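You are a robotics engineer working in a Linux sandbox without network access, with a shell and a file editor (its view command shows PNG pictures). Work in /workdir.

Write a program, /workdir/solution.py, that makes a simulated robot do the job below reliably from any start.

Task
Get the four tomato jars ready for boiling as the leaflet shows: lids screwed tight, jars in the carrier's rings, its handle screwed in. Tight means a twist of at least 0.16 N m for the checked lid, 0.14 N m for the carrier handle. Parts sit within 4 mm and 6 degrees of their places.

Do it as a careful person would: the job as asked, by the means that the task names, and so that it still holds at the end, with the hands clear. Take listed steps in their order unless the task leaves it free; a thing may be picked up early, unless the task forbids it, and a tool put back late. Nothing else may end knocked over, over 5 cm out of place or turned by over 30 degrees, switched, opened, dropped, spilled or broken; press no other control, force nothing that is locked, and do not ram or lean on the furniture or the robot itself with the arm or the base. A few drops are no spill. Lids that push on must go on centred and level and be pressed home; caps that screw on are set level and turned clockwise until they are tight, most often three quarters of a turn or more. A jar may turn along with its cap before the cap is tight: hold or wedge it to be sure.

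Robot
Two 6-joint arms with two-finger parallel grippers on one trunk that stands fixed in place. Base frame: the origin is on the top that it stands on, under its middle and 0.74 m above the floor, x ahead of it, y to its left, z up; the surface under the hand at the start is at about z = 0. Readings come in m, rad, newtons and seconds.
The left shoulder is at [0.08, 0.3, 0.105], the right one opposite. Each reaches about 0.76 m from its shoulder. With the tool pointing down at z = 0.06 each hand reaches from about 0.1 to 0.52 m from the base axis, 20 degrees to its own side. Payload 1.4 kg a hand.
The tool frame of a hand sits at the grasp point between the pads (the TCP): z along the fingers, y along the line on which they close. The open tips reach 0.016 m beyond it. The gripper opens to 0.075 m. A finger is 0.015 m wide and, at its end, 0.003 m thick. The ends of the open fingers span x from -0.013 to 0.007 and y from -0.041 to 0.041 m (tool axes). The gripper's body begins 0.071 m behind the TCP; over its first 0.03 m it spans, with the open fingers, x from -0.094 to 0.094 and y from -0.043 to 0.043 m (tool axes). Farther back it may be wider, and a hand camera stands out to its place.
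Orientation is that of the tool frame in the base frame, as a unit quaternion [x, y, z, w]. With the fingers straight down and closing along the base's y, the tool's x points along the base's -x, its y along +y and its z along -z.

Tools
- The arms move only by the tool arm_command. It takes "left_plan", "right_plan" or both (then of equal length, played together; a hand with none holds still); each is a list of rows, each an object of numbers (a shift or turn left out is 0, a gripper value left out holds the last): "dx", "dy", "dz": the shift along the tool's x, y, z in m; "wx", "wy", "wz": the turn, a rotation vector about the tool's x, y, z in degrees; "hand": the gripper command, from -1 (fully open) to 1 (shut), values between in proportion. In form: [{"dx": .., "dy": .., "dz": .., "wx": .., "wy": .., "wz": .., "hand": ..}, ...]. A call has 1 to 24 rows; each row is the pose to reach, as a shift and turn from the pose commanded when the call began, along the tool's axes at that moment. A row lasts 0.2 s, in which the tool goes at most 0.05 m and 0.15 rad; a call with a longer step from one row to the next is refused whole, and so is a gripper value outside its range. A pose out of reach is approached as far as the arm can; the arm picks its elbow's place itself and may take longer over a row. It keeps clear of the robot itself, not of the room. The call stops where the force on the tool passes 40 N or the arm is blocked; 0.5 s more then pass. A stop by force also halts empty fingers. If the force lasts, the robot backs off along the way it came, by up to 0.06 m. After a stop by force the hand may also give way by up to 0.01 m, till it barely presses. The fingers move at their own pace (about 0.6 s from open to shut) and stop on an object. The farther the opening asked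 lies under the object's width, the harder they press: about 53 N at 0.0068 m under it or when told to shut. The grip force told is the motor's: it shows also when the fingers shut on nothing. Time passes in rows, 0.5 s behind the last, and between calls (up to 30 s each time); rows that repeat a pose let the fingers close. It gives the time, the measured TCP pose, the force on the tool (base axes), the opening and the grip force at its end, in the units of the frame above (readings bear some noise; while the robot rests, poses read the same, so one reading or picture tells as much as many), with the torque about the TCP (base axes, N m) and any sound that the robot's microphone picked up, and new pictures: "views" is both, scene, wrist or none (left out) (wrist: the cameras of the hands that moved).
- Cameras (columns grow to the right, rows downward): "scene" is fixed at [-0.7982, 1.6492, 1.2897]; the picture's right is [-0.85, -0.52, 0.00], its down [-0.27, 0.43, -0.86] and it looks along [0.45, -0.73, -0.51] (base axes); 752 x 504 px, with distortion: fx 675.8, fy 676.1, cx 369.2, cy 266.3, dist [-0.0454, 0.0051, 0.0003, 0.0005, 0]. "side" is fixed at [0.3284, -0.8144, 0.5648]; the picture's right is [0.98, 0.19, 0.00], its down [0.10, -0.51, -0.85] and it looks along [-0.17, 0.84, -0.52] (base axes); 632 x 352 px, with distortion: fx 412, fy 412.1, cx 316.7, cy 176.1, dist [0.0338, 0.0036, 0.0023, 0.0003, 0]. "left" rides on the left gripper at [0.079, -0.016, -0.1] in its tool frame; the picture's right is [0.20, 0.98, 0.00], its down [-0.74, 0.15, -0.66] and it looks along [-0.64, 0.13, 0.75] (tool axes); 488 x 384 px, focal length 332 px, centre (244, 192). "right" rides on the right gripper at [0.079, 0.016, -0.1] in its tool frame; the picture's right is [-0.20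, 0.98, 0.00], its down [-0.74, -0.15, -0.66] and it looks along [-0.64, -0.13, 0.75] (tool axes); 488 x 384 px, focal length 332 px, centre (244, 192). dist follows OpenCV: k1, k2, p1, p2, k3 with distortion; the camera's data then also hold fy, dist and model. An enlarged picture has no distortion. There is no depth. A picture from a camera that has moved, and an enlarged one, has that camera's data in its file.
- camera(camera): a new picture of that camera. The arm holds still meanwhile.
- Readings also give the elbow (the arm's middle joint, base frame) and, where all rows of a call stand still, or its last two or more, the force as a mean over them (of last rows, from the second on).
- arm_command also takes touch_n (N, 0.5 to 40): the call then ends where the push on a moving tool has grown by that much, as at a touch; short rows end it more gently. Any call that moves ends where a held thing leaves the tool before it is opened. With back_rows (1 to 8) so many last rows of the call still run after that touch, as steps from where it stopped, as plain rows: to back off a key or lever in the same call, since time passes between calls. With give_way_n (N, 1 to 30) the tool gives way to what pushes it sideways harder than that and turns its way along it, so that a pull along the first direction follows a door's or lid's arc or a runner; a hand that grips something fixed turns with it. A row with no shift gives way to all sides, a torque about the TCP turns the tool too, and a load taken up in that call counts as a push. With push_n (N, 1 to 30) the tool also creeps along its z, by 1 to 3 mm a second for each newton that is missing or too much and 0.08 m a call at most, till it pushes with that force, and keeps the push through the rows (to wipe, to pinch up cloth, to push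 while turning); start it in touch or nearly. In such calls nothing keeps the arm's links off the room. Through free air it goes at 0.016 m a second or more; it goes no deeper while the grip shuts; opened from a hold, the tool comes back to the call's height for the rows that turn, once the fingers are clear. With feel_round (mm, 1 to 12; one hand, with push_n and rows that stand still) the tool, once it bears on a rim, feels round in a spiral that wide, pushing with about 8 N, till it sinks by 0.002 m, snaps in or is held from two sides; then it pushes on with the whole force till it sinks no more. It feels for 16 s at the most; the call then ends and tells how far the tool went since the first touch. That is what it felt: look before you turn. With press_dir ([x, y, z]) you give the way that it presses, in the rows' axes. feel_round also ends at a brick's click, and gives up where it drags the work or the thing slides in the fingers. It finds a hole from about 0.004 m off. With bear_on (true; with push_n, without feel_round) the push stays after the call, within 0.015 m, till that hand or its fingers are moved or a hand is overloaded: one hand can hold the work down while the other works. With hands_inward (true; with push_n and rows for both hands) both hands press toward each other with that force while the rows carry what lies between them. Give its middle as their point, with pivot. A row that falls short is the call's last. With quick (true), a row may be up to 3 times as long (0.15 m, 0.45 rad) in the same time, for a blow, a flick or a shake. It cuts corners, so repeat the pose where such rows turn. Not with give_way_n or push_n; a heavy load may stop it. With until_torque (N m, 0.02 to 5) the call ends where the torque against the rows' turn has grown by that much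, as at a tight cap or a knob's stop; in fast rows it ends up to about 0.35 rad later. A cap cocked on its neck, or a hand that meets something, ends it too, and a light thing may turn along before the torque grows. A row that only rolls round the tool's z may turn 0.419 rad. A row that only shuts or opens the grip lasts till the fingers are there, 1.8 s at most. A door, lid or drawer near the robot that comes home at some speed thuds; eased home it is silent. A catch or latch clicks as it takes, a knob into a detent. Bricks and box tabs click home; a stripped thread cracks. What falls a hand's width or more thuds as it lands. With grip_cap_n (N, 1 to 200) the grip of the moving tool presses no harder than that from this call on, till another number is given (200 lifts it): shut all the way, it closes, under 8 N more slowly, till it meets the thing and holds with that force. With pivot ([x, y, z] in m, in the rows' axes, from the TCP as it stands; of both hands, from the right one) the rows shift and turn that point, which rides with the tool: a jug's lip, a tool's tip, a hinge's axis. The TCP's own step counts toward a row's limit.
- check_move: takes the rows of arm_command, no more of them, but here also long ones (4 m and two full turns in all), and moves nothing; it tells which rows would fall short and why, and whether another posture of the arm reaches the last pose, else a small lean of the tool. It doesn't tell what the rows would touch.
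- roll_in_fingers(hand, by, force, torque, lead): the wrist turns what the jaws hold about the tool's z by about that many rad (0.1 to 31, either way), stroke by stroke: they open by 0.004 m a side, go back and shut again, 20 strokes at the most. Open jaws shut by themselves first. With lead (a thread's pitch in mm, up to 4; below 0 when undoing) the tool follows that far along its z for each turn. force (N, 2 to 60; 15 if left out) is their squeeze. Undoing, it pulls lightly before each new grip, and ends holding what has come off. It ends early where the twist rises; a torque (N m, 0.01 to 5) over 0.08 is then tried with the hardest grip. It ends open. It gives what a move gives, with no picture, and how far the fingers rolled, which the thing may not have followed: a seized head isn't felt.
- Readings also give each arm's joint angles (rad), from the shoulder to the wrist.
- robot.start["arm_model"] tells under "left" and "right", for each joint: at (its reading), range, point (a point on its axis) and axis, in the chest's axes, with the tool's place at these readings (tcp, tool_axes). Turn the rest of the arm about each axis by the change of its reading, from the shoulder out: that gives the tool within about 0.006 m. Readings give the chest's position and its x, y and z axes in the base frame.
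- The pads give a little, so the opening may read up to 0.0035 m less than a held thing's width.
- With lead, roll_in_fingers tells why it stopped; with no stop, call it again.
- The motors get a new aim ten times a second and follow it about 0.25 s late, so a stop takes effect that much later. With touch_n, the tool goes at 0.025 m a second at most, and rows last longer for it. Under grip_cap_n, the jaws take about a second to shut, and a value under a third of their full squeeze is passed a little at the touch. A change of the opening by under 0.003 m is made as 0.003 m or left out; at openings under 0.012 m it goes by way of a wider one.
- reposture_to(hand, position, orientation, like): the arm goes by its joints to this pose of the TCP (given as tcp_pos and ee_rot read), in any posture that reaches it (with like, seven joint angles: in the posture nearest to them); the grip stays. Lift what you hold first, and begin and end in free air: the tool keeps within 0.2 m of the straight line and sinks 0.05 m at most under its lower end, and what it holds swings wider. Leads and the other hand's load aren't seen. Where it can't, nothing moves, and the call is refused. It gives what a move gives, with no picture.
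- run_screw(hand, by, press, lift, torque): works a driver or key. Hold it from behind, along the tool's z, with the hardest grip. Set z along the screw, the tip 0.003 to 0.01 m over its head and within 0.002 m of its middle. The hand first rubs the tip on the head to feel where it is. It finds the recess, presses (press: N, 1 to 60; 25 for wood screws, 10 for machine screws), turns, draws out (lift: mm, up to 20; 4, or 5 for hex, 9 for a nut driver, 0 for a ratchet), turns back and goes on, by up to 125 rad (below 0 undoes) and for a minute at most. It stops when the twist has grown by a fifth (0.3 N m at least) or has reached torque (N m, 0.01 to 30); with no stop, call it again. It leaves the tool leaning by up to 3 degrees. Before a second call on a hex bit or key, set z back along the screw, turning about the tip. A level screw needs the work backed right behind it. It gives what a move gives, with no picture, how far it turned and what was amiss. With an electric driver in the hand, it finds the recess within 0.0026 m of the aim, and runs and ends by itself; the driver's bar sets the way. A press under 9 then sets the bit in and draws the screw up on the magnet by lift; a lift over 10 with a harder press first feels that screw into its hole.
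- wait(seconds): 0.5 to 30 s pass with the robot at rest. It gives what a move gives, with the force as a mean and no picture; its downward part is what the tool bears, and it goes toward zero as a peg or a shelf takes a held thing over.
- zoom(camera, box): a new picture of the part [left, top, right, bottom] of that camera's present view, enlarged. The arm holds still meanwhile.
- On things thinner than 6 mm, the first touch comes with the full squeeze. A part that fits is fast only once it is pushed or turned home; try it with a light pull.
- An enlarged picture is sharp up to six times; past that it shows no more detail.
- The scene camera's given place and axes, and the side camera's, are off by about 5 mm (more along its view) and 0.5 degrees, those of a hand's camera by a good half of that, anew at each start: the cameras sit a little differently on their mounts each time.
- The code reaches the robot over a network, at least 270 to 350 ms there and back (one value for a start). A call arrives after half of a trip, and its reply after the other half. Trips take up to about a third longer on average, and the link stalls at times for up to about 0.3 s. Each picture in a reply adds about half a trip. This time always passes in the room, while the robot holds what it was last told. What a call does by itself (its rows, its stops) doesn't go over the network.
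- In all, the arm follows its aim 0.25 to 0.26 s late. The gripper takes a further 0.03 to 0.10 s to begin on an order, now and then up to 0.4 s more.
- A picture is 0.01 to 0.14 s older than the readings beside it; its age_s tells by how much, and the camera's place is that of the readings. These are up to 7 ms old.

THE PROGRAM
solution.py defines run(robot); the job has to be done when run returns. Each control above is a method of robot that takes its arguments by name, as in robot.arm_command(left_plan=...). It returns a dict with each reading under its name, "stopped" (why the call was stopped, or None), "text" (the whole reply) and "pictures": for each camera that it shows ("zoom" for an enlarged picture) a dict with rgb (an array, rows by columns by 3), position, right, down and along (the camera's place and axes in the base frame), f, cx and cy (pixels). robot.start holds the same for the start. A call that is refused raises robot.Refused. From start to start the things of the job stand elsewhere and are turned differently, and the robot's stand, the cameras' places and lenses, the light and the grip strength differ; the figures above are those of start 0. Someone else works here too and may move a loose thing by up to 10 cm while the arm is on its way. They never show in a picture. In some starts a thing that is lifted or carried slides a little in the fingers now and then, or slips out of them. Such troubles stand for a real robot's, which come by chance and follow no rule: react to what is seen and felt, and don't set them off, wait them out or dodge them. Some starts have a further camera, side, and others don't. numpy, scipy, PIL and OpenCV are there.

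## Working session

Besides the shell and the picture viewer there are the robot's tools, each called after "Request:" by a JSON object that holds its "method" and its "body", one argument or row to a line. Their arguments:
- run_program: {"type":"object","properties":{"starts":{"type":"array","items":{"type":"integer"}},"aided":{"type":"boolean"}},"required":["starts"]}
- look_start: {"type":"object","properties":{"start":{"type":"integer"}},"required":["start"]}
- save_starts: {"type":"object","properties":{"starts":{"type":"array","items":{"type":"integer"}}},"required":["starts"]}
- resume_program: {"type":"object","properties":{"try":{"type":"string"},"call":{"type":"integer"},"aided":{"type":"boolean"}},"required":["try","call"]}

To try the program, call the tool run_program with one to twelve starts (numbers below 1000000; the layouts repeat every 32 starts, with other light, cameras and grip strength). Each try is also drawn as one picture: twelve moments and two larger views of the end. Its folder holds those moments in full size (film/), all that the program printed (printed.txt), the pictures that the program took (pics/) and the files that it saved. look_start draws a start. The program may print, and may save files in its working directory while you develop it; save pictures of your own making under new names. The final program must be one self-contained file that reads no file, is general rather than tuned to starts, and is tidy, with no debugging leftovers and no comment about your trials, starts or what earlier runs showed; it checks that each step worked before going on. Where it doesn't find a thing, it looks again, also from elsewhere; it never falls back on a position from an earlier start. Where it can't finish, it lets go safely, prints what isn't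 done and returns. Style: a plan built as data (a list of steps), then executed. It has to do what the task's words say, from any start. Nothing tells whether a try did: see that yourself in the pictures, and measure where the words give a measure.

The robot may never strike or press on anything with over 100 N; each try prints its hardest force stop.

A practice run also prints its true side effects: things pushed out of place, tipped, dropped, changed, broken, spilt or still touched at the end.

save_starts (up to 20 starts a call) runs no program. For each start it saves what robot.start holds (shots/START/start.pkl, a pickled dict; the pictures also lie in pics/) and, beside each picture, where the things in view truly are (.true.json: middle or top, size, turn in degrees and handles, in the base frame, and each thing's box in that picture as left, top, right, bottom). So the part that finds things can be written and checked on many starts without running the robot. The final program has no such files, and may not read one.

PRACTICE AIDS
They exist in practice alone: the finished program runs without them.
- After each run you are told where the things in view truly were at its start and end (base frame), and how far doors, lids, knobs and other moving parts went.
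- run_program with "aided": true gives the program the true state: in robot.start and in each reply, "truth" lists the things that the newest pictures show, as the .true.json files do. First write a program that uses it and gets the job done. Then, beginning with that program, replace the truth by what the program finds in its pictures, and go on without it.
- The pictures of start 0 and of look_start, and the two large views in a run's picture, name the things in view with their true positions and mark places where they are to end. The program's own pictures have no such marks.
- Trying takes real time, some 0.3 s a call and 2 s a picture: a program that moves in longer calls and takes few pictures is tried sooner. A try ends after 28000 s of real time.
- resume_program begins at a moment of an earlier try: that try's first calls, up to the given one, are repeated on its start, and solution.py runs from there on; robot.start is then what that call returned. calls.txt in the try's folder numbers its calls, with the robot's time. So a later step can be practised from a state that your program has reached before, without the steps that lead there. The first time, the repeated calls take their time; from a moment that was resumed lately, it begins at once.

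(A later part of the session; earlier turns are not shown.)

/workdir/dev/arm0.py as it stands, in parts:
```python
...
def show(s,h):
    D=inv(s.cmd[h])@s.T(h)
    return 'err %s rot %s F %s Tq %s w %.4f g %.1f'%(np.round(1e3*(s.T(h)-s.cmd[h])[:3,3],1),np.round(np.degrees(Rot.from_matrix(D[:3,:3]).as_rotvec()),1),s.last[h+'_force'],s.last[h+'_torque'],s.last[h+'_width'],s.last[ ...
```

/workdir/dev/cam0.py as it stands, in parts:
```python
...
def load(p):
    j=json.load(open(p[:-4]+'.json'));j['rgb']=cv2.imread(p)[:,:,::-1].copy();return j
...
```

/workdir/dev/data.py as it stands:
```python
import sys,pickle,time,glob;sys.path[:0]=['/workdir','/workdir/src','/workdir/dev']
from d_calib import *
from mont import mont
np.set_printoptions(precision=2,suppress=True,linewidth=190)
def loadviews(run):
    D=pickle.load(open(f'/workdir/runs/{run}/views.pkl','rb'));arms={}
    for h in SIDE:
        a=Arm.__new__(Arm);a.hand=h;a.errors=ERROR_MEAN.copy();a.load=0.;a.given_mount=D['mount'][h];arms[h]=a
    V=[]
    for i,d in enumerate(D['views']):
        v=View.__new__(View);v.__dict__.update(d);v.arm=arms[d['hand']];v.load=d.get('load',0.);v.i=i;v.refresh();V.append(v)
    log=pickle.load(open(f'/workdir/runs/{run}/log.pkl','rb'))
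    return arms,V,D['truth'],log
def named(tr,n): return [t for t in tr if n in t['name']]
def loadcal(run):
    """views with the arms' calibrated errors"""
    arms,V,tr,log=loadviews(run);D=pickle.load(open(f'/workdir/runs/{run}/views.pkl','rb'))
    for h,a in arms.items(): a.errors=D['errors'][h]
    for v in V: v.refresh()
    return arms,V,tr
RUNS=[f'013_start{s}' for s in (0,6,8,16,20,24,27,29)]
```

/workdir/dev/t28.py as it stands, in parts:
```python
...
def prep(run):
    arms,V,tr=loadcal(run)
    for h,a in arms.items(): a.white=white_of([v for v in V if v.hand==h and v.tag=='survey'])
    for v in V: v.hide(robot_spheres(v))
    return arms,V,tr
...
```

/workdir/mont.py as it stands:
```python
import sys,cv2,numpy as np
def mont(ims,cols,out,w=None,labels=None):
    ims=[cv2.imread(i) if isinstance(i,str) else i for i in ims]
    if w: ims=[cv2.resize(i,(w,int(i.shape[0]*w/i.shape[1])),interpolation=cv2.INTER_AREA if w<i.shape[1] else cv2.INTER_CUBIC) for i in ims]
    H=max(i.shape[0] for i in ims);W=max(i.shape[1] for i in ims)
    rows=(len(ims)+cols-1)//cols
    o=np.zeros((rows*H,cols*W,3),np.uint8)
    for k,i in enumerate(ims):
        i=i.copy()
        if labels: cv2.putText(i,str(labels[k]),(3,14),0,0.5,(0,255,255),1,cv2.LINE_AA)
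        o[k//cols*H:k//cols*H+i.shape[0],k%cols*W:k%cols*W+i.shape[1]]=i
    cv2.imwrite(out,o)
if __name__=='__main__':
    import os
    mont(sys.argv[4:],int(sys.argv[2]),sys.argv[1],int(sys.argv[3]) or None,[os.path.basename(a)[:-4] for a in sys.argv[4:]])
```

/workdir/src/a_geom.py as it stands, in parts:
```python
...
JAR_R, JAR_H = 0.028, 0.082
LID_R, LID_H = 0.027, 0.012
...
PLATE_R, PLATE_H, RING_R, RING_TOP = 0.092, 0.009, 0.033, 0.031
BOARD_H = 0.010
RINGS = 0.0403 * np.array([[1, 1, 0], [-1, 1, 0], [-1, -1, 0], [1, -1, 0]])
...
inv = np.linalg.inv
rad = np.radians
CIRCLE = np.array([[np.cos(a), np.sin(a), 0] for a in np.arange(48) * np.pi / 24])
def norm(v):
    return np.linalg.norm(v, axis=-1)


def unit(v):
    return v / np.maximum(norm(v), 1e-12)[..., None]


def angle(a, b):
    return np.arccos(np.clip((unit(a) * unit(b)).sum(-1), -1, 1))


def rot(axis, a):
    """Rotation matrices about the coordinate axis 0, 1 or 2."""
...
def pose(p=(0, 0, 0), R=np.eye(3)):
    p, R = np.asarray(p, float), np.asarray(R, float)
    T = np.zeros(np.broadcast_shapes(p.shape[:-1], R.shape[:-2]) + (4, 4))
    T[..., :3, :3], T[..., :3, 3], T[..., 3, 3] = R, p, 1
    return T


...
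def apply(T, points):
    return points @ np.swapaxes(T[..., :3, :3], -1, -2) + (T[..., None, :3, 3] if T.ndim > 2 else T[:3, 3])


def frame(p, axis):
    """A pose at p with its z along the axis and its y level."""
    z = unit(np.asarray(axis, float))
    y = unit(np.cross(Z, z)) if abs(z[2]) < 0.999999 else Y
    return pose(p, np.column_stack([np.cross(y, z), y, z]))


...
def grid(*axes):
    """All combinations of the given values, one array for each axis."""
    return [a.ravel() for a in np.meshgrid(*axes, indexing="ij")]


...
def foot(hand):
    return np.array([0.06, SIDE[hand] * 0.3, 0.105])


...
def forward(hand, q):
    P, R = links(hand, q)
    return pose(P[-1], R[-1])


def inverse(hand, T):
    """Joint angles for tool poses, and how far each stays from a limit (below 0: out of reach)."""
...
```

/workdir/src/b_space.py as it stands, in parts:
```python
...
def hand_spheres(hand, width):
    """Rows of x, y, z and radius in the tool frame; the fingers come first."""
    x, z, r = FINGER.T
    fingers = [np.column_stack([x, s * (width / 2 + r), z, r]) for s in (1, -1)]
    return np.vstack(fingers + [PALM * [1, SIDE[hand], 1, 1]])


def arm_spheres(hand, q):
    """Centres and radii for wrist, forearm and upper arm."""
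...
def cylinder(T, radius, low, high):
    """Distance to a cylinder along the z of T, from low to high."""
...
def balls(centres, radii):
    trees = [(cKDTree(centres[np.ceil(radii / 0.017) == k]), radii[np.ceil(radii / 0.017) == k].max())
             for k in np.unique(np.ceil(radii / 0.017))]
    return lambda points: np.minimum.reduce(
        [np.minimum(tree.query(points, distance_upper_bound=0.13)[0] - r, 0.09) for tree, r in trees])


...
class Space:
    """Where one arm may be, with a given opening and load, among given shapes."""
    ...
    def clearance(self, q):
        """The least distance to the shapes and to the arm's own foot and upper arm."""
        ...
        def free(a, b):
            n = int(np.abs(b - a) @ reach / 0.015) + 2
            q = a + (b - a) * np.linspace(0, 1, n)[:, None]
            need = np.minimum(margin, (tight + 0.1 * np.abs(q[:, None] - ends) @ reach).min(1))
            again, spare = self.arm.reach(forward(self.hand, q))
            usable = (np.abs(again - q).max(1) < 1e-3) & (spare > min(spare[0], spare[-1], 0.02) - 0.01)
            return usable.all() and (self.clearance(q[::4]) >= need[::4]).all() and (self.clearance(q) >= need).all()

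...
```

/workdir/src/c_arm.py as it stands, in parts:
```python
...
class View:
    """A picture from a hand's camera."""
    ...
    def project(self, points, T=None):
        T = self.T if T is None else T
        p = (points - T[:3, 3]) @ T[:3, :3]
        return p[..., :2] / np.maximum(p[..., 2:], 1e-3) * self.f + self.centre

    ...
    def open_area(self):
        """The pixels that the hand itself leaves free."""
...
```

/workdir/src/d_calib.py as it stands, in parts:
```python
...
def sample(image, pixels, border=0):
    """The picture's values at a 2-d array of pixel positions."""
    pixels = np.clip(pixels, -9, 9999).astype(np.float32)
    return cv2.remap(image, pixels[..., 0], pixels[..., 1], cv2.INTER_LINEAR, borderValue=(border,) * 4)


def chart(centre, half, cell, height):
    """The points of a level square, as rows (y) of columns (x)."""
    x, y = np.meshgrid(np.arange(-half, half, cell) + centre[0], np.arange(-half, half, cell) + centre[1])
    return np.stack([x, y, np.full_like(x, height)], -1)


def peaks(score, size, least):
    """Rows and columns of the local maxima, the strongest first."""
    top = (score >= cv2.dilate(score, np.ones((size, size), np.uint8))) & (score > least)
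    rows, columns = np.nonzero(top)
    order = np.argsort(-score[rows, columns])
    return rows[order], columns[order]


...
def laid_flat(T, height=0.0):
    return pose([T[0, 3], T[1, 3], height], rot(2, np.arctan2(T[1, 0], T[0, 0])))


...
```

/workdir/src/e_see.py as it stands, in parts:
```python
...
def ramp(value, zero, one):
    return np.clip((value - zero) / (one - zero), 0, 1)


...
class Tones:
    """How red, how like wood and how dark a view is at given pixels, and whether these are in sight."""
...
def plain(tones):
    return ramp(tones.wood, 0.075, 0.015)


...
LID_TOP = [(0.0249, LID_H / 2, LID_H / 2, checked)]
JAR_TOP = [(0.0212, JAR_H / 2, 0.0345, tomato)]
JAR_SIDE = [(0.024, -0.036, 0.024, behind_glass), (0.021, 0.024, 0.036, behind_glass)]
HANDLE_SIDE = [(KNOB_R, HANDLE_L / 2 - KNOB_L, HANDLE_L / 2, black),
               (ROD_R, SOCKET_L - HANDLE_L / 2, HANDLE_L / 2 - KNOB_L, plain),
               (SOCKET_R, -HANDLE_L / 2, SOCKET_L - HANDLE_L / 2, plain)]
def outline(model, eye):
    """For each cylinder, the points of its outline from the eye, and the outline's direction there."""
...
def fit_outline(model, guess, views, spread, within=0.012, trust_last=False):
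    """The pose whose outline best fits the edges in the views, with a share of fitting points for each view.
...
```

View /workdir/v/a.png

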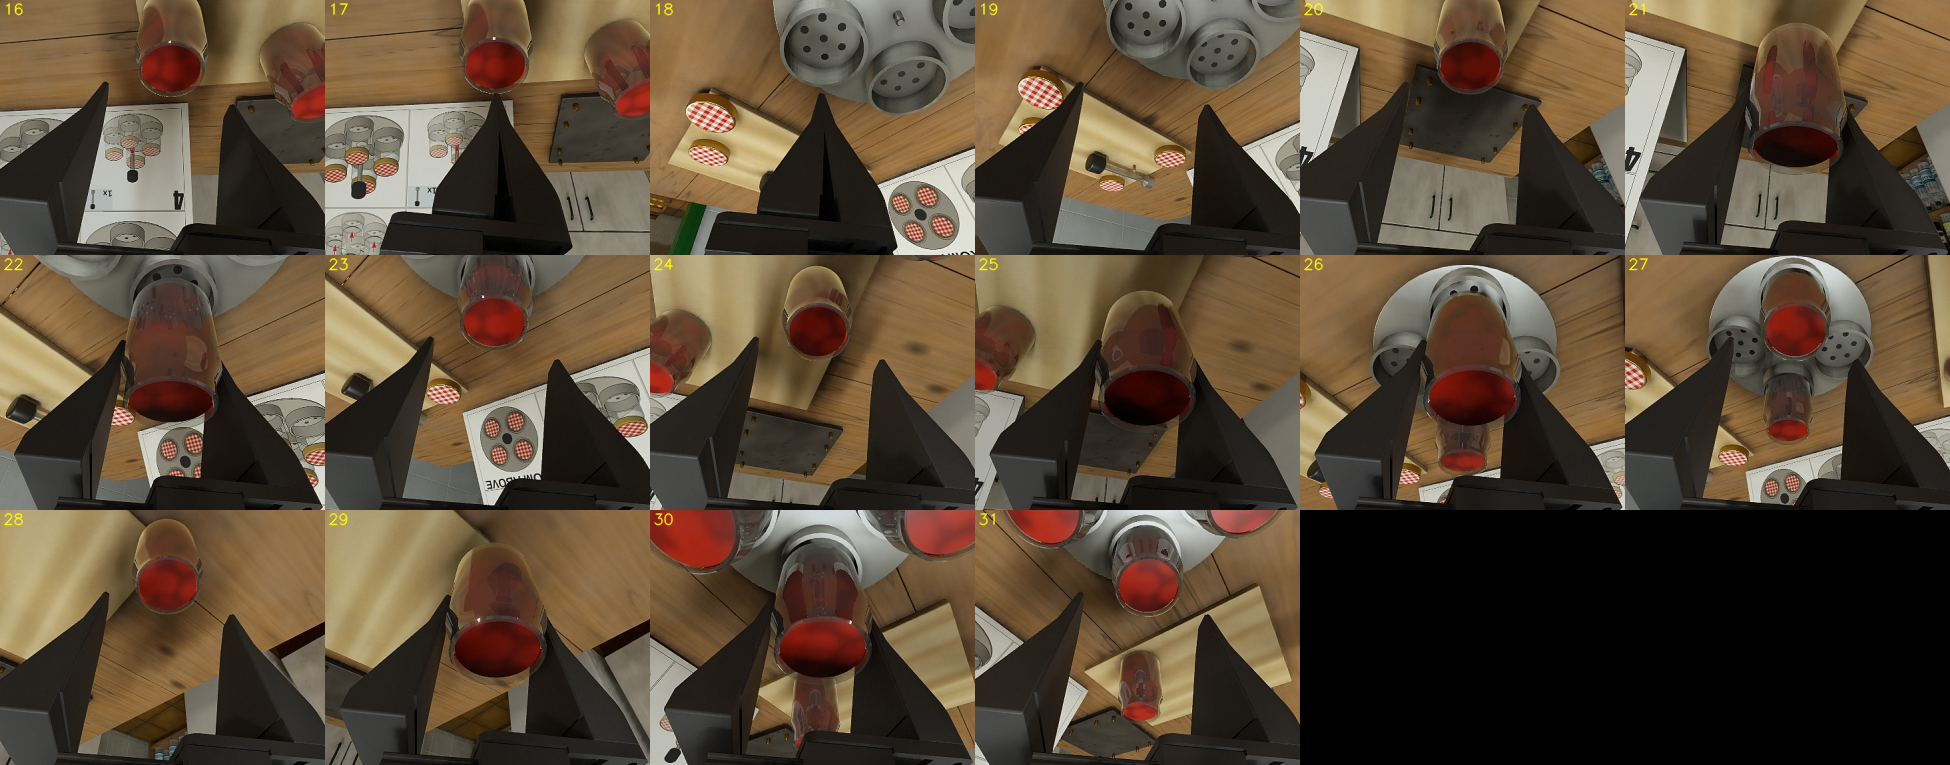

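```bash
cd /workdir; cat > src/f_find.py <<'E'
from e_see import *  # DEV
# ---------------------------------------------------------------------------
# The kinds of parts, and finding them in pictures from above
# ---------------------------------------------------------------------------


class Kind:
    def __init__(self, name, count, weight, body, spheres):
        self.name, self.count, self.weight, self.body = name, count, weight, body
        self.spheres = np.array(spheres, float)


JAR = Kind("jar", 4, 0.25, [(JAR_R, -JAR_H / 2, JAR_H / 2)], [(0, 0, z, 0.033) for z in (-0.021, 0, 0.021)])
LID = Kind("lid", 4, 0.0, [(LID_R, -LID_H / 2, LID_H / 2)], [(*(0.018 * p), 0.011) for p in CIRCLE[::6]])
HANDLE = Kind("handle", 1, 0.08, [part[:3] for part in HANDLE_SIDE],
              [(0, 0, -0.06, 0.015), (0, 0, 0.055, 0.019)] + [(0, 0, z, 0.009) for z in (-0.036, -0.014, 0.008, 0.028)])


class Thing:
    """A part, with its middle and axis: toward a jar's mouth, a lid's top, the handle's knob."""

    def __init__(self, kind, T, views=()):
        self.kind, self.T, self.views = kind, T, list(views)
        self.seat = None
        self.done = self.mouth_seen = False

    @property
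    def at(self):
        return self.T[:3, 3]

    @property
    def upright(self):
        return self.T[2, 2] > 0.8

    @property
    def model(self):
        return {JAR: JAR_TOP if self.upright else JAR_SIDE, LID: LID_TOP, HANDLE: HANDLE_SIDE}[self.kind]

    def shapes(self):
        return [cylinder(self.T, *part) for part in self.kind.body]

    def in_sight(self, view):
        """The share of its outline that a view could show."""
        eye = apply(inv(self.T), view.T[:3, 3])
        points = apply(self.T, np.vstack([part for part, _ in outline(self.model, eye)]))
        return (sample(view.free, view.project(points)[None]) > 250).mean() if len(points) > 10 else 0.0

    def colouring(self, view):
        """How red and how dark its middle is in a view (the handle's knob); None if hidden."""
        radius, low, high, _ = self.model[0]
        eye = apply(inv(self.T), view.T[:3, 3])
        face = frame((low + high) / 2 * Z, eye if low < high else Z)
        tones = Tones(view, view.project(apply(self.T @ face, radius * CIRCLE * np.array([0.2, 0.45, 0.7])[:, None, None])))
        if tones.free.mean() < 0.3:
            return None
        red = tones.red[tones.free]
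        return red.mean(), np.percentile(red, 15), np.median(tones.dark[tones.free]), plain(tones)[tones.free].mean()

    def looks_right(self, view):
        seen = self.colouring(view)
        if seen is None:
            return False
        red, least_red, dark, bare = seen
        if self.kind is JAR:
            return least_red > 0.12 and red > 0.17 if self.upright else red > 0.045 and dark > -0.15
        if self.kind is LID:
            return bare > 0.7 and least_red < 0.1 and (red > 0.025 or dark < -0.1)
        return red < 0.05 and dark > 0.45


CELL = 0.003
CORNER = np.array([-0.06, -0.63])


class Chart:
    """The table from above at one height, merged from several views."""

    def __init__(self, views, height):
        x, y = np.meshgrid(CORNER[0] + CELL * np.arange(230), CORNER[1] + CELL * np.arange(440))
        self.points = np.stack([x, y, np.full_like(x, height)], -1)
        sums = np.zeros((7,) + x.shape, np.float32)
        for view in views:
            tones = Tones(view, view.project(self.points))
            way = view.T[:3, 3] - self.points
            weight = tones.free * way[..., 2] ** 2 / norm(way) ** 4
            board = ramp(tones.red, -0.012, -0.035) * ramp(tones.wood, 0.26, 0.2)
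            for total, value in zip(sums, [plain(tones), ramp(tones.red, 0.02, 0.1), ramp(tones.red, 0.12, 0.25),
                                           ramp(tones.dark, 0.5, 1.1), board, ramp(tones.wood, 0.02, 0.04) * (tones.wood < 0.2), 1]):
                total += weight * value
        self.plain, self.reddish, self.red, self.dark, self.board, self.wood = sums[:6] / (sums[6] + 0.05)
        self.known = sums[6] > 0.5

    def best(self, terms, headings, size):
        """For each cell the best score over the headings, and that heading.

        A term is a layer, a factor and a test of points in a template's frame; it adds the layer's mean there."""
        local = chart((0, 0), (size // CELL + 0.5) * CELL, CELL, 0.0) + [CELL / 2, CELL / 2, 0]
        score, heading = np.full(self.plain.shape, -9.0), np.zeros(self.plain.shape)
        for a in headings:
            x, y, _ = np.moveaxis(local @ rot(2, a), -1, 0)
            total = 0
            for layer, factor, test in terms:
                kernel = test(x, y).astype(np.float32)
                total = total + cv2.filter2D(layer, -1, factor * kernel / kernel.sum(), borderType=cv2.BORDER_CONSTANT)
            heading[total > score] = a
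            score = np.maximum(score, total)
        return score, heading

    def search(self, terms, headings, size, least, apart, allowed=True, most=8):
        """Level poses of the best matches."""
        score, heading = self.best(terms, headings, size)
        cells = list(zip(*peaks(score * allowed, int(apart / CELL) * 2 + 1, least)))[:most]
        return [pose(self.points[cell], rot(2, heading[cell])) for cell in cells]


def within_disc(inner, outer, at=0.0):
    return lambda x, y: (np.hypot(x - at, y) >= inner) & (np.hypot(x - at, y) < outer)


def within_box(half_x, half_y, at=0.0, band=None):
    def test(x, y):
        beyond = np.maximum(np.abs(x - at) - half_x, np.abs(y) - half_y)
        return beyond < 0 if band is None else (beyond > 0.002) & (beyond < band)
    return test


def find_leaflet(views):
    """The middle of the leaflet's front foot edge."""
    table = Chart(views, 0.0)
    paper = table.plain * (1 - table.dark)
    terms = [(paper, 1, within_box(0.009, 0.21, 0.009)), (paper, -0.7, within_box(0.006, 0.21, -0.006)),
             (paper, -0.3, lambda x, y: (np.abs(x - 0.006) < 0.009) & (np.abs(np.abs(y) - 0.225) < 0.015))]
    found = table.search(terms, rad(np.arange(-8, 9, 1)), 0.245, 0.35, 0.1, table.points[..., 0] > 0.35)
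    return found[0] if found else None


def find_boards(views):
    table = Chart(views, BOARD_H)
    layer = np.maximum(table.board, table.plain * 0.5).astype(np.float32) - 0.5 * table.known.astype(np.float32)
    terms = [(layer, 1, within_box(*BOARD_HALF)), (layer, -0.6, within_box(*BOARD_HALF, band=0.014)),
             (layer, 0.3, within_box(*(BOARD_HALF - 0.014), band=0.014))]
    return [laid_flat(T) for T in table.search(terms, rad(np.arange(0, 180, 3)), 0.19, 0.35, 0.1, most=2)], table


def candidates(views, kinds, allowed):
    """Things that the views may show, where a test of points allows them."""
    low, found = Chart(views, 0.022), []
    area = allowed(low.points)
    if JAR in kinds:
        high = Chart(views, 0.083)
        terms = [(high.red, 1, within_disc(0, 0.017)), (high.red, -0.5, within_disc(0.027, 0.036))]
        found += [Thing(JAR, pose([*T[:2, 3], 0.047])) for T in high.search(terms, [0], 0.04, 0.4, 0.03, area)]
        body = low.reddish * np.maximum(low.plain, 0.3)
        terms = [(body, 1, within_box(0.032, 0.02)), (body, -0.8, within_box(0.039, 0.027, band=0.012))]
        found += [Thing(JAR, frame([*T[:2, 3], 0.03], T[:3, 0]))
                  for T in low.search(terms, rad(np.arange(0, 180, 10)), 0.07, 0.35, 0.035, area, 10)]
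    if LID in kinds:
        face = low.plain * (1 - low.dark) * (0.6 + 0.4 * ramp(cv2.blur(low.reddish, (5, 5)), 0, 0.3))
        terms = [(face, 1, within_disc(0, 0.021)), (face, -0.8, within_disc(0.029, 0.038))]
        found += [Thing(LID, pose([*T[:2, 3], 0.014])) for T in low.search(terms, [0], 0.04, 0.25, 0.03, area, 12)]
    if HANDLE in kinds:
        steel = low.plain * (1 - low.reddish)
        terms = [(steel * low.dark, 0.5, within_disc(0, 0.011, 0.056)), (steel * low.dark, -0.5, within_disc(0.021, 0.028, 0.056)),
                 (steel, 0.5, within_box(0.052, 0.003, -0.012)), (steel, -0.5, within_box(0.04, 0.008, -0.005, 0.008)),
                 (steel, 0.15, within_disc(0, 0.009, -0.06))]
        found += [Thing(HANDLE, frame([*T[:2, 3], 0.02], T[:3, 0]))
                  for T in low.search(terms, rad(np.arange(0, 360, 5)), 0.09, 0.35, 0.03, area, 3)]
    return found


def refit(thing, views, spread=None, within=0.012, trust_last=False):
    """Fit a thing to the views that could show it; returns those that do, and their share."""
    if spread is None:
        spread = [0.015, 0.006] + ([0.005, 0.005] if thing.kind is JAR and thing.upright else [0.25, 0.25])
    sight = [thing.in_sight(view) for view in views]
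    views = [view for view, share in zip(views, sight) if share > 0.35]
    thing.T, counts = fit_outline(thing.model, thing.T, views, spread, within, trust_last)
    shares = counts[:, 0] / np.maximum(counts[:, 1], 1)
    good = [(view, share) for view, share in zip(views, shares)
            if share > (0.5 if thing.upright and thing.kind is not HANDLE else 0.3) and thing.looks_right(view)]
    return [view for view, _ in good], sum(share for _, share in good) / (len(views) + 0.5)
E
python3 - <<'E'
p='/workdir/src/a_geom.py';s=open(p).read()
s=s.replace("BOARD_H = 0.010","BOARD_H, BOARD_HALF = 0.010, np.array([0.13, 0.10])");open(p,'w').write(s)
E
cat > dev/t31.py <<'E'
from t28 import *
from f_find import *
ims=[]
for run in RUNS:
    arms,V,tr=prep(run);S=[v for v in V if v.tag=='survey'];t0=time.time()
    lf=find_leaflet(S);B,tab=find_boards(S);t1=time.time();c=named(tr,'jar carrier')[0]['centre'];l=named(tr,'leaflet')[0]
    print(run,'leaf',(lf[:2,3]-l['centre'][:2]+[.0965,0])*1e3,round(np.degrees(np.arctan2(lf[1,0],lf[0,0]))),l.get('yaw'),'boards',[min(((b[:2,3]-t['centre'][:2])*1e3 for t in named(tr,'board')),key=norm).round() for b in B],[round(np.degrees(np.arctan2(b[1,0],b[0,0]))) for b in B],[t['yaw'] for t in named(tr,'board')][:2])
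    def allowed(p):
        q=apply(inv(lf),p);return ~((q[...,0]>0)&(np.abs(q[...,1])<.25))&(norm(p[...,:2]-c[:2])>.06)&(p[...,0]<.56)
    cs=candidates(S,[JAR,LID,HANDLE],allowed);t2=time.time();out=[]
    for t in cs:
        g,sc=refit(t,S);real=[x for x in tr if t.kind.name in x['name'].split()[-1] and norm(t.at-x['centre'])<.015 and (t.kind is not JAR or t.upright==(x['tilt']<20))]
        if real or g: out.append(f"{t.kind.name}{'' if t.upright else '-'}{'' if real else ' FALSE%s'%t.at[:2]} {len(g)}:{sc:.2f}"+(' e%.0f'%(norm(t.at-real[0]['centre'])*1e3) if real else ''))
    print('   ',len(cs),'; '.join(out),'cpu %.1f %.1f %.1f'%(t1-t0,t2-t1,time.time()-t2))
    low=Chart(S,.022);ims.append((np.rot90(np.dstack([low.plain,tab.board,low.reddish])[:,::1],1)[:,::-1]*255).astype(np.uint8))
mont(ims,4,'../v/a.png')
E
cd dev; python3 t31.py
```

```text
013_start0 leaf [2.5 3. ] 0 -90.0 boards [array([-1.,  1.]), array([-1., -1.])] [0, 3] [-86.0, -90.0]
    23 jar 3:0.75 e1; jar 2:0.35 e5; jar- 7:0.58 e5; jar- FALSE[ 0.39 -0.18] 2:0.09; jar- FALSE[ 0.38 -0.18] 1:0.05; jar- FALSE[ 0.39 -0.19] 1:0.05; lid 7:0.85 e1; lid 3:0.52 e1; lid 4:0.82 e3; lid 3:0.61 e3 cpu 1.3 1.9 1.1
013_start6 leaf [ 2.5 -4. ] 1 -90.0 boards [array([0., 2.]), array([1., 1.])] [177, 0] [-89.0, -94.0]
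    25 jar 3:0.81 e6; jar 4:0.60 e3; jar- 8:0.56 e3; jar- FALSE[0.45 0.34] 1:0.06; jar- FALSE[ 0.46 -0.13] 3:0.14; jar- 0:0.00 e13; jar- FALSE[ 0.46 -0.29] 1:0.06; lid 4:0.71 e1; lid 7:0.91 e1; lid 4:0.66 e1; lid 4:0.72 e1; lid FALSE[0.43 0.34] 2:0.23; lid FALSE[ 0.51 -0.15] 1:0.10; handle- 4:0.36 e1 cpu 1.4 2.0 1.1
013_start8 leaf [2.5 2. ] 0 -90.0 boards [array([-1., -1.])] [3] [-97.0, -86.0]
    29 jar 4:0.62 e2; jar 4:0.84 e3; jar 2:0.44 e2; jar 2:0.24 e3; jar- FALSE[0.41 0.39] 3:0.33; jar- FALSE[ 0.45 -0.02] 3:0.13; jar- FALSE[ 0.45 -0.03] 3:0.13; jar- FALSE[ 0.45 -0.03] 2:0.09; jar- FALSE[ 0.48 -0.19] 3:0.20; lid 5:0.88 e5; lid 7:0.75 e3; lid 6:0.90 e1; lid 5:0.83 e3; lid FALSE[0.25 0.47] 1:0.09; lid FALSE[0.51 0.32] 1:0.12; handle- 7:0.49 e5 cpu 1.3 1.8 1.7
013_start16 leaf [2.5 2. ] 0 -90.0 boards [array([1., 0.]), array([ 0., -1.])] [0, 0] [-90.0, -90.0]
    26 jar 4:0.84 e2; jar 1:0.29 e4; jar- 3:0.65 e6; jar- FALSE[0.27 0.28] 1:0.09; jar- FALSE[ 0.37 -0.19] 2:0.12; lid 8:0.89 e3; lid 6:0.88 e2; lid 4:0.85 e2; lid 7:0.77 e4; handle- 6:0.49 e2; handle- FALSE[0.02 0.42] 1:0.15 cpu 1.4 2.0 1.3
013_start20 leaf [0.5 5. ] -2 -92.0 boards [array([-1.,  2.]), array([1., 0.])] [0, 0] [-89.0, -90.0]
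    24 jar 5:0.78 e1; jar- 5:0.51 e1; jar- 6:0.59 e2; jar- FALSE[ 0.27 -0.42] 2:0.19; jar- FALSE[ 0.3  -0.42] 1:0.07; lid 4:0.84 e1; lid 4:0.67 e2; lid 3:0.62 e4; lid 3:0.65 e3; lid FALSE[0.23 0.23] 1:0.12; handle- 6:0.52 e1 cpu 1.3 1.9 1.3
013_start24 leaf [  2.5 -16. ] 2 None boards [array([-2.,  0.]), array([0., 2.])] [3, 174] [-88.0, -96.0]
    25 jar 4:0.87 e1; jar 4:0.86 e2; jar 3:0.54 e3; jar 1:0.28 e3; jar- FALSE[0.23 0.47] 1:0.06; lid 7:0.89 e3; lid 6:0.88 e3; lid 7:0.91 e3; lid 5:0.81 e2; lid- FALSE[0.23 0.38] 1:0.08; handle- 5:0.57 e5 cpu 1.4 2.0 1.1
013_start27 leaf [4.5 1. ] 0 -90.0 boards [array([1., 0.]), array([ 1., -2.])] [0, 0] [-90.0, -90.0]
    28 jar 4:0.85 e4; jar 2:0.53 e5; jar 2:0.27 e4; jar- 5:0.67 e5; jar- FALSE[0.44 0.43] 1:0.08; jar- FALSE[ 0.35 -0.21] 1:0.05; jar- FALSE[ 0.37 -0.13] 3:0.17; jar- FALSE[ 0.37 -0.13] 2:0.13; lid 6:0.77 e2; lid 7:0.75 e2; lid 7:0.87 e2; lid 1:0.40 e7; lid FALSE[0.21 0.35] 1:0.10; handle- 7:0.47 e2; handle- FALSE[ 0.51 -0.01] 2:0.16 cpu 1.3 1.9 1.6
013_start29 leaf [ 3.5 -6. ] 2 -88.0 boards [array([-2.,  1.]), array([1., 0.])] [0, 0] [-90.0, -90.0]
    21 jar 3:0.61 e1; jar- FALSE[0.45 0.56] 3:0.56; jar- 5:0.39 e3; jar- 1:0.14 e2; jar- FALSE[0.36 0.38] 1:0.08; lid 6:0.89 e1; lid 7:0.89 e1; lid 4:0.67 e1; lid 2:0.47 e1; lid- FALSE[0.17 0.08] 1:0.07; handle- 5:0.37 e2 cpu 1.3 2.0 0.8
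```

View /workdir/v/a.png

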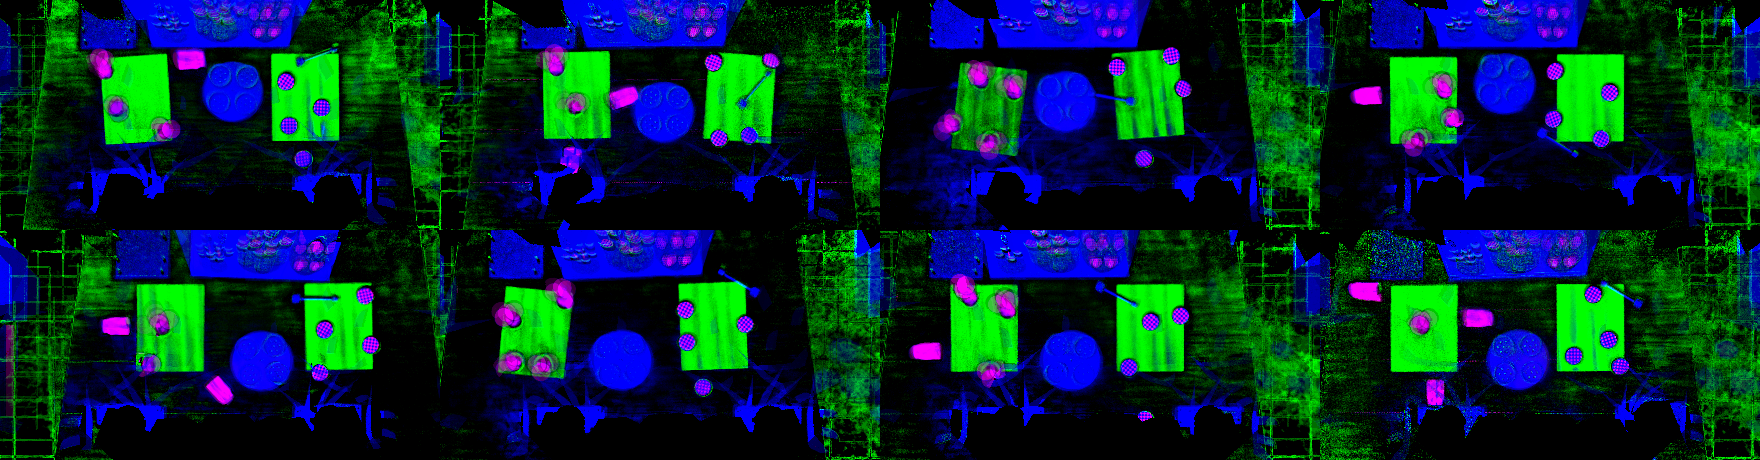

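```bash
cd /workdir/dev; cat > t25.py <<'E'
from data import *
class R: pass
st=pickle.load(open('../shots/0/start.pkl','rb'));r=R();r.start=st
a=Arm(r,'left');v=View(a,st['pictures']['left']);op=cv2.erode(v.open_area().astype(np.uint8),np.ones((41,41)),borderValue=0)
PARK=np.array([-.9,-.6,1.7,1.45,1.57,0])
c,rr=arm_spheres('right',PARK);S=hand_spheres('right',.075)
shapes=[lambda p:np.maximum(p[...,2]-.1,.15-norm(p[...,:2]-foot('left')[:2])),box(pose([.44,0,0],rot(1,.45)),[0,-.4,-.1],[.3,.4,.3]),balls(np.r_[c,apply(forward('right',PARK),S[:,:3])],np.r_[rr,S[:,3]])]
sp=Space(a,shapes+MAST);rng=np.random.default_rng(0)
q=rng.uniform([-1.9,-1.2,.8,.7,.6,-1.9],[1.5,.6,2.4,1.44,2.5,1.92],(400000,6))
C=forward('left',q)@a.mount;k=(C[:,2,2]<-.66)&(C[:,2,3]>.25);q=q[k];q=q[inverse('left',forward('left',q))[1]>.08][:14000];q=q[(sp.clearance(q)>.035)&(Space(a,shapes[:2]+MAST).clearance(q)>.045)][:9000];print(len(q))
x,y,z=grid(np.arange(0,.51,.025),np.arange(-.18,.63,.025),[.02,.085]);P=np.c_[x,y,z];P=P[(norm(P[:,:2]-[.06,.3])>.083)&(norm(P[:,:2])>.09)&((P[:,0]>.09)|(P[:,1]>.4)|((P[:,0]>.04)&(P[:,1]>.05)&(P[:,1]<.2)))&((P[:,2]<.05)|((P[:,0]>.14)&(P[:,1]>0)))]
C=forward('left',q)@a.mount;W=np.zeros((len(q),len(P)),np.float32)
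for i in range(len(q)):
    px=v.project(P,C[i]).astype(int);ok=(px[:,0]>=0)&(px[:,0]<488)&(px[:,1]>=0)&(px[:,1]<384);ok[ok]=op[px[ok,1],px[ok,0]]>0
    d=C[i,:3,3]-P;W[i]=ok*np.clip((.62-norm(d))/.15,0,1)*np.clip((rad(58)-angle(d,Z))/.25,0,1)
    k=np.nonzero(W[i])[0]
    if len(k):
        cs,rs=arm_spheres('left',q[i]);cs=np.r_[cs,[[.06,.3,.04],[.07,.3,.1]]];rs=np.r_[rs,.04,.045];u=unit(d[k]);t=np.clip(((cs[None]-P[k,None])*u[:,None]).sum(-1),0,norm(d[k])[:,None]-.02)
        W[i,k]*=(norm(P[k,None]+t[...,None]*u[:,None]-cs)>rs+.01).all(1)
want=np.where(P[:,1]<0,1.2,2.6).astype(np.float32);N=11;wt=np.where(P[:,0]<.27,2,1).astype(np.float32);wt/=wt.sum()
def val(cov): return (1-(1-np.minimum(cov/want,1))**3)@wt
ch=[]
for k in range(N): ch.append(val(W[ch].sum(0)+W).argmax())
for it in range(4):
    for k in range(N): o=ch[:k]+ch[k+1:];near=np.min(norm(C[:,None,:3,3]-C[o][None,:,:3,3]),1);ch[k]=(val(W[o].sum(0)+W)+.05*np.minimum(near,.1)).argmax()
print(val(W[ch].sum(0)));ch=sorted(ch,key=lambda i:(q[i,5]>0,q[i,0]));print(np.c_[q[ch],C[ch,:3,3]]);cov=(W[ch]>.3).sum(0)
for xx in np.unique(P[:,0])[::-1]: print('%.2f'%xx,' | '.join(''.join(str(cov[k[0]]) if len(k:=np.nonzero((P[:,0]==xx)&(P[:,1]==yy)&(P[:,2]==zz))[0]) else ' ' for yy in np.unique(P[:,1])[::-1]) for zz in(.02,.085)))
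E
time python3 t25.py
```

```text
8739
0.9627452
[[-1.33 -0.68  1.97  1.41  1.83 -1.48 -0.05  0.42  0.33]
 [-0.56 -0.57  1.98  1.42  2.14 -1.89  0.11  0.5   0.37]
 [-1.22 -0.18  1.71  1.39  0.71  1.7   0.27  0.49  0.42]
 [-1.07 -0.67  2.19  1.27  1.2   1.86  0.26  0.39  0.31]
 [-1.01 -0.58  1.83  1.33  1.09  1.33  0.24  0.33  0.39]
 [-0.08 -0.79  2.16  1.43  1.2   1.8   0.2   0.18  0.33]
 [ 0.21 -0.2   1.36  1.43  1.18  1.78  0.28  0.12  0.46]
 [ 0.32 -0.32  1.69  1.43  1.1   1.72  0.23  0.1   0.4 ]
 [ 0.43  0.21  1.35  1.44  0.75  1.77  0.34  0.03  0.4 ]
 [ 0.6  -0.66  1.91  1.3   1.57  1.6   0.13  0.11  0.34]
 [ 0.93 -0.39  1.7   1.2   1.45  1.9   0.12  0.02  0.4 ]]
0.50 233331111222223333323333222112200 | 2222111112211111111222222        
0.48 333322112222233444433343221112222 | 2222221112222222222223332        
0.45 322322212223444554433344321012222 | 2223321112222223422233332        
0.43 222122222344445554433333332012222 | 1222322111222333433233432        
0.40 222222223334556555433333331111221 | 2122222211223444533333332        
0.38 221222222322356666444443331111221 | 1122222222344554433334333        
0.35 221222222221343455435554441111221 | 1221222221223555554434544        
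0.33 323444333222222344434544442222211 | 2233222211112333443345544        
0.30 433444334332333334344544442222211 | 2223333322223323334345444        
0.28 434434333332334333344444442222111 | 2223344223222322233255444        
0.25 444443332443333333343333442222111 | 2324334323222432223433344        
0.23 434433343433222232334222442221111 | 2454433224222221113322223        
0.20 334333323433133333333222322221111 | 3333333222322221233332212        
0.18 332222323332233122333222221211111 | 3332222222211222223221112        
0.15 322222221232212222233322221211111 | 3332232211112112112243222        
0.12 22223111121    211233332221211111 |                                  
0.10 2221211122      02222222232111111 |                                  
0.08 222211122        222111           |                                  
0.05 122222122        22001            |                                  
0.03 112222222                         |                                  
0.00 112222221                         |                                  
real	0m8.772s
user	0m11.005s
sys	0m0.936s
```

```bash
cd /workdir/dev; python3 - <<'E'
import pickle,numpy as np
from scipy.spatial.transform import Rotation as R
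np.set_printoptions(precision=1,suppress=True,linewidth=190)
for run,rng in (('012_start15',range(3,22)),('010_start15',range(18,36))):
  L=pickle.load(open(f'../runs/{run}/log.pkl','rb'));prev=None
  for e in L:
    if 'right_tcp_pos' not in e: continue
    if e['name']=='arm_command' and e['n'] in rng:
        r=e['args']['right_plan'];d=R.from_quat(prev['right_ee_rot']).apply([r[-1].get(k,0) for k in('dx','dy','dz')])*1e3
        print(e['n'],len(r),{k:v for k,v in e['args'].items() if 'plan' not in k and 'dir' not in k},'hand',r[0].get('hand'),'cmd',d,'wz %.0f'%r[-1]['wz'],'pos',np.array(e['right_tcp_pos'])*1e3,'F',np.array(e['right_force']),'dt %.1f'%(e['time_s']-prev['time_s']),bool(e['stopped']))
    prev=e
E
```

```text
3 1 {} hand -0.7066666666666668 cmd [0. 0. 0.] wz 0 pos [335.2  33.5 124.7] F [-2.1 -2.4  0. ] dt 1.2 False
4 5 {} hand None cmd [ -0.4  -0.7 -28.6] wz 27 pos [334.   32.6  96.1] F [0.2 0.4 0. ] dt 1.9 False
5 1 {} hand None cmd [ 0.6 -1.5  2.9] wz 0 pos [334.5  31.7  97.7] F [-4.8 -5.8 -2.6] dt 1.2 False
6 1 {} hand 1.0 cmd [ 0.  0. -0.] wz 0 pos [335.6  31.1  98.1] F [4.  3.8 2.8] dt 1.8 False
7 8 {'push_n': 30} hand None cmd [ 0.  0. -0.] wz 0 pos [333.4  30.5  88.4] F [-2.4 -2.9 25.9] dt 2.5 False
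8 5 {'push_n': 30} hand None cmd [ 0.4 -0.1  0.1] wz -27 pos [332.7  31.3  87.5] F [-1.1 -3.4 31.2] dt 1.8 False
10 23 {'until_torque': 0.06, 'push_n': 30} hand None cmd [-0.  -0.7 -0.1] wz 44 pos [334.9  32.2  92.6] F [-2.  -4.2 12.1] dt 5.3 True
12 1 {} hand None cmd [-0.2 -0.9  5.9] wz 0 pos [335.3  32.   94.3] F [0.8 0.2 5.1] dt 1.7 False
13 1 {} hand -0.7066666666666668 cmd [-0. -0.  0.] wz -0 pos [334.2  30.   91.7] F [0.2 0.7 2.6] dt 1.3 False
14 1 {} hand None cmd [-0.2 -0.2  0.4] wz 4 pos [332.6  30.1  91.3] F [-3.7 -4.8 -1.2] dt 1.0 False
15 1 {} hand None cmd [1.9 1.  7.7] wz 1 pos [335.4  31.3  97.8] F [-0.1 -2.1 -3.5] dt 1.1 False
16 1 {} hand 1.0 cmd [ 0. -0.  0.] wz -0 pos [335.1  30.7  98.1] F [-2.1 -1.3  0.2] dt 1.8 False
17 8 {'push_n': 30} hand None cmd [ 0. -0.  0.] wz -0 pos [333.2  29.7  88.4] F [-1.9 -3.3 26. ] dt 2.5 False
18 5 {'push_n': 30} hand None cmd [ 0.8 -0.1  0.1] wz -27 pos [333.1  30.8  87.3] F [-3.8 -4.6 28.7] dt 1.9 False
20 23 {'until_torque': 0.1, 'push_n': 30} hand None cmd [-0.  -0.7 -0.1] wz 44 pos [335.7  31.2  93.4] F [-2.8 -3.  12.2] dt 6.8 True
21 1 {} hand None cmd [-0.1 -0.  -8. ] wz -0 pos [253.7  14.4 112.7] F [2.7 4.5 2.4] dt 1.1 False
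22 10 {'push_n': 6} hand None cmd [0. 0. 0.] wz 0 pos [253.   14.  104.8] F [ 4.2  4.9 10.3] dt 2.8 False
26 7 {'until_torque': 0.5} hand None cmd [-1.2  0.7 -0.7] wz 40 pos [251.5  14.9 103.7] F [4.7 3.5 8.5] dt 3.9 False
28 7 {'until_torque': 0.5} hand None cmd [-0.5  1.  -1.2] wz 40 pos [250.2  16.9 102. ] F [2.8 1.6 6.2] dt 3.0 False
30 1 {} hand -0.7066666666666668 cmd [0. 0. 0.] wz 0 pos [250.4  16.9 102.4] F [ 0.3 -0.4 -0.1] dt 2.2 False
31 15 {} hand None cmd [ 1.9 -0.7  1. ] wz -80 pos [252.5  15.8 100.4] F [-3.1 -6.4 -1. ] dt 3.9 False
32 1 {} hand None cmd [ 0.7 -0.9  3.6] wz -0 pos [253.7  14.9 103.3] F [-2.5 -3.5 -2.4] dt 1.1 False
33 1 {} hand None cmd [-0.5  0.1  0.7] wz -0 pos [253.4  15.2 103.8] F [ 1.4  1.5 -0.2] dt 1.1 False
34 1 {} hand 1.0 cmd [ 0.  0. -0.] wz 0 pos [253.9  14.9 104.1] F [-3.1 -3.3  0.4] dt 1.8 False
35 7 {'until_torque': 0.5} hand None cmd [-0.4  0.  -0.5] wz 40 pos [253.8  15.  103.7] F [-4.2 -4.4 -0.4] dt 2.2 False
```

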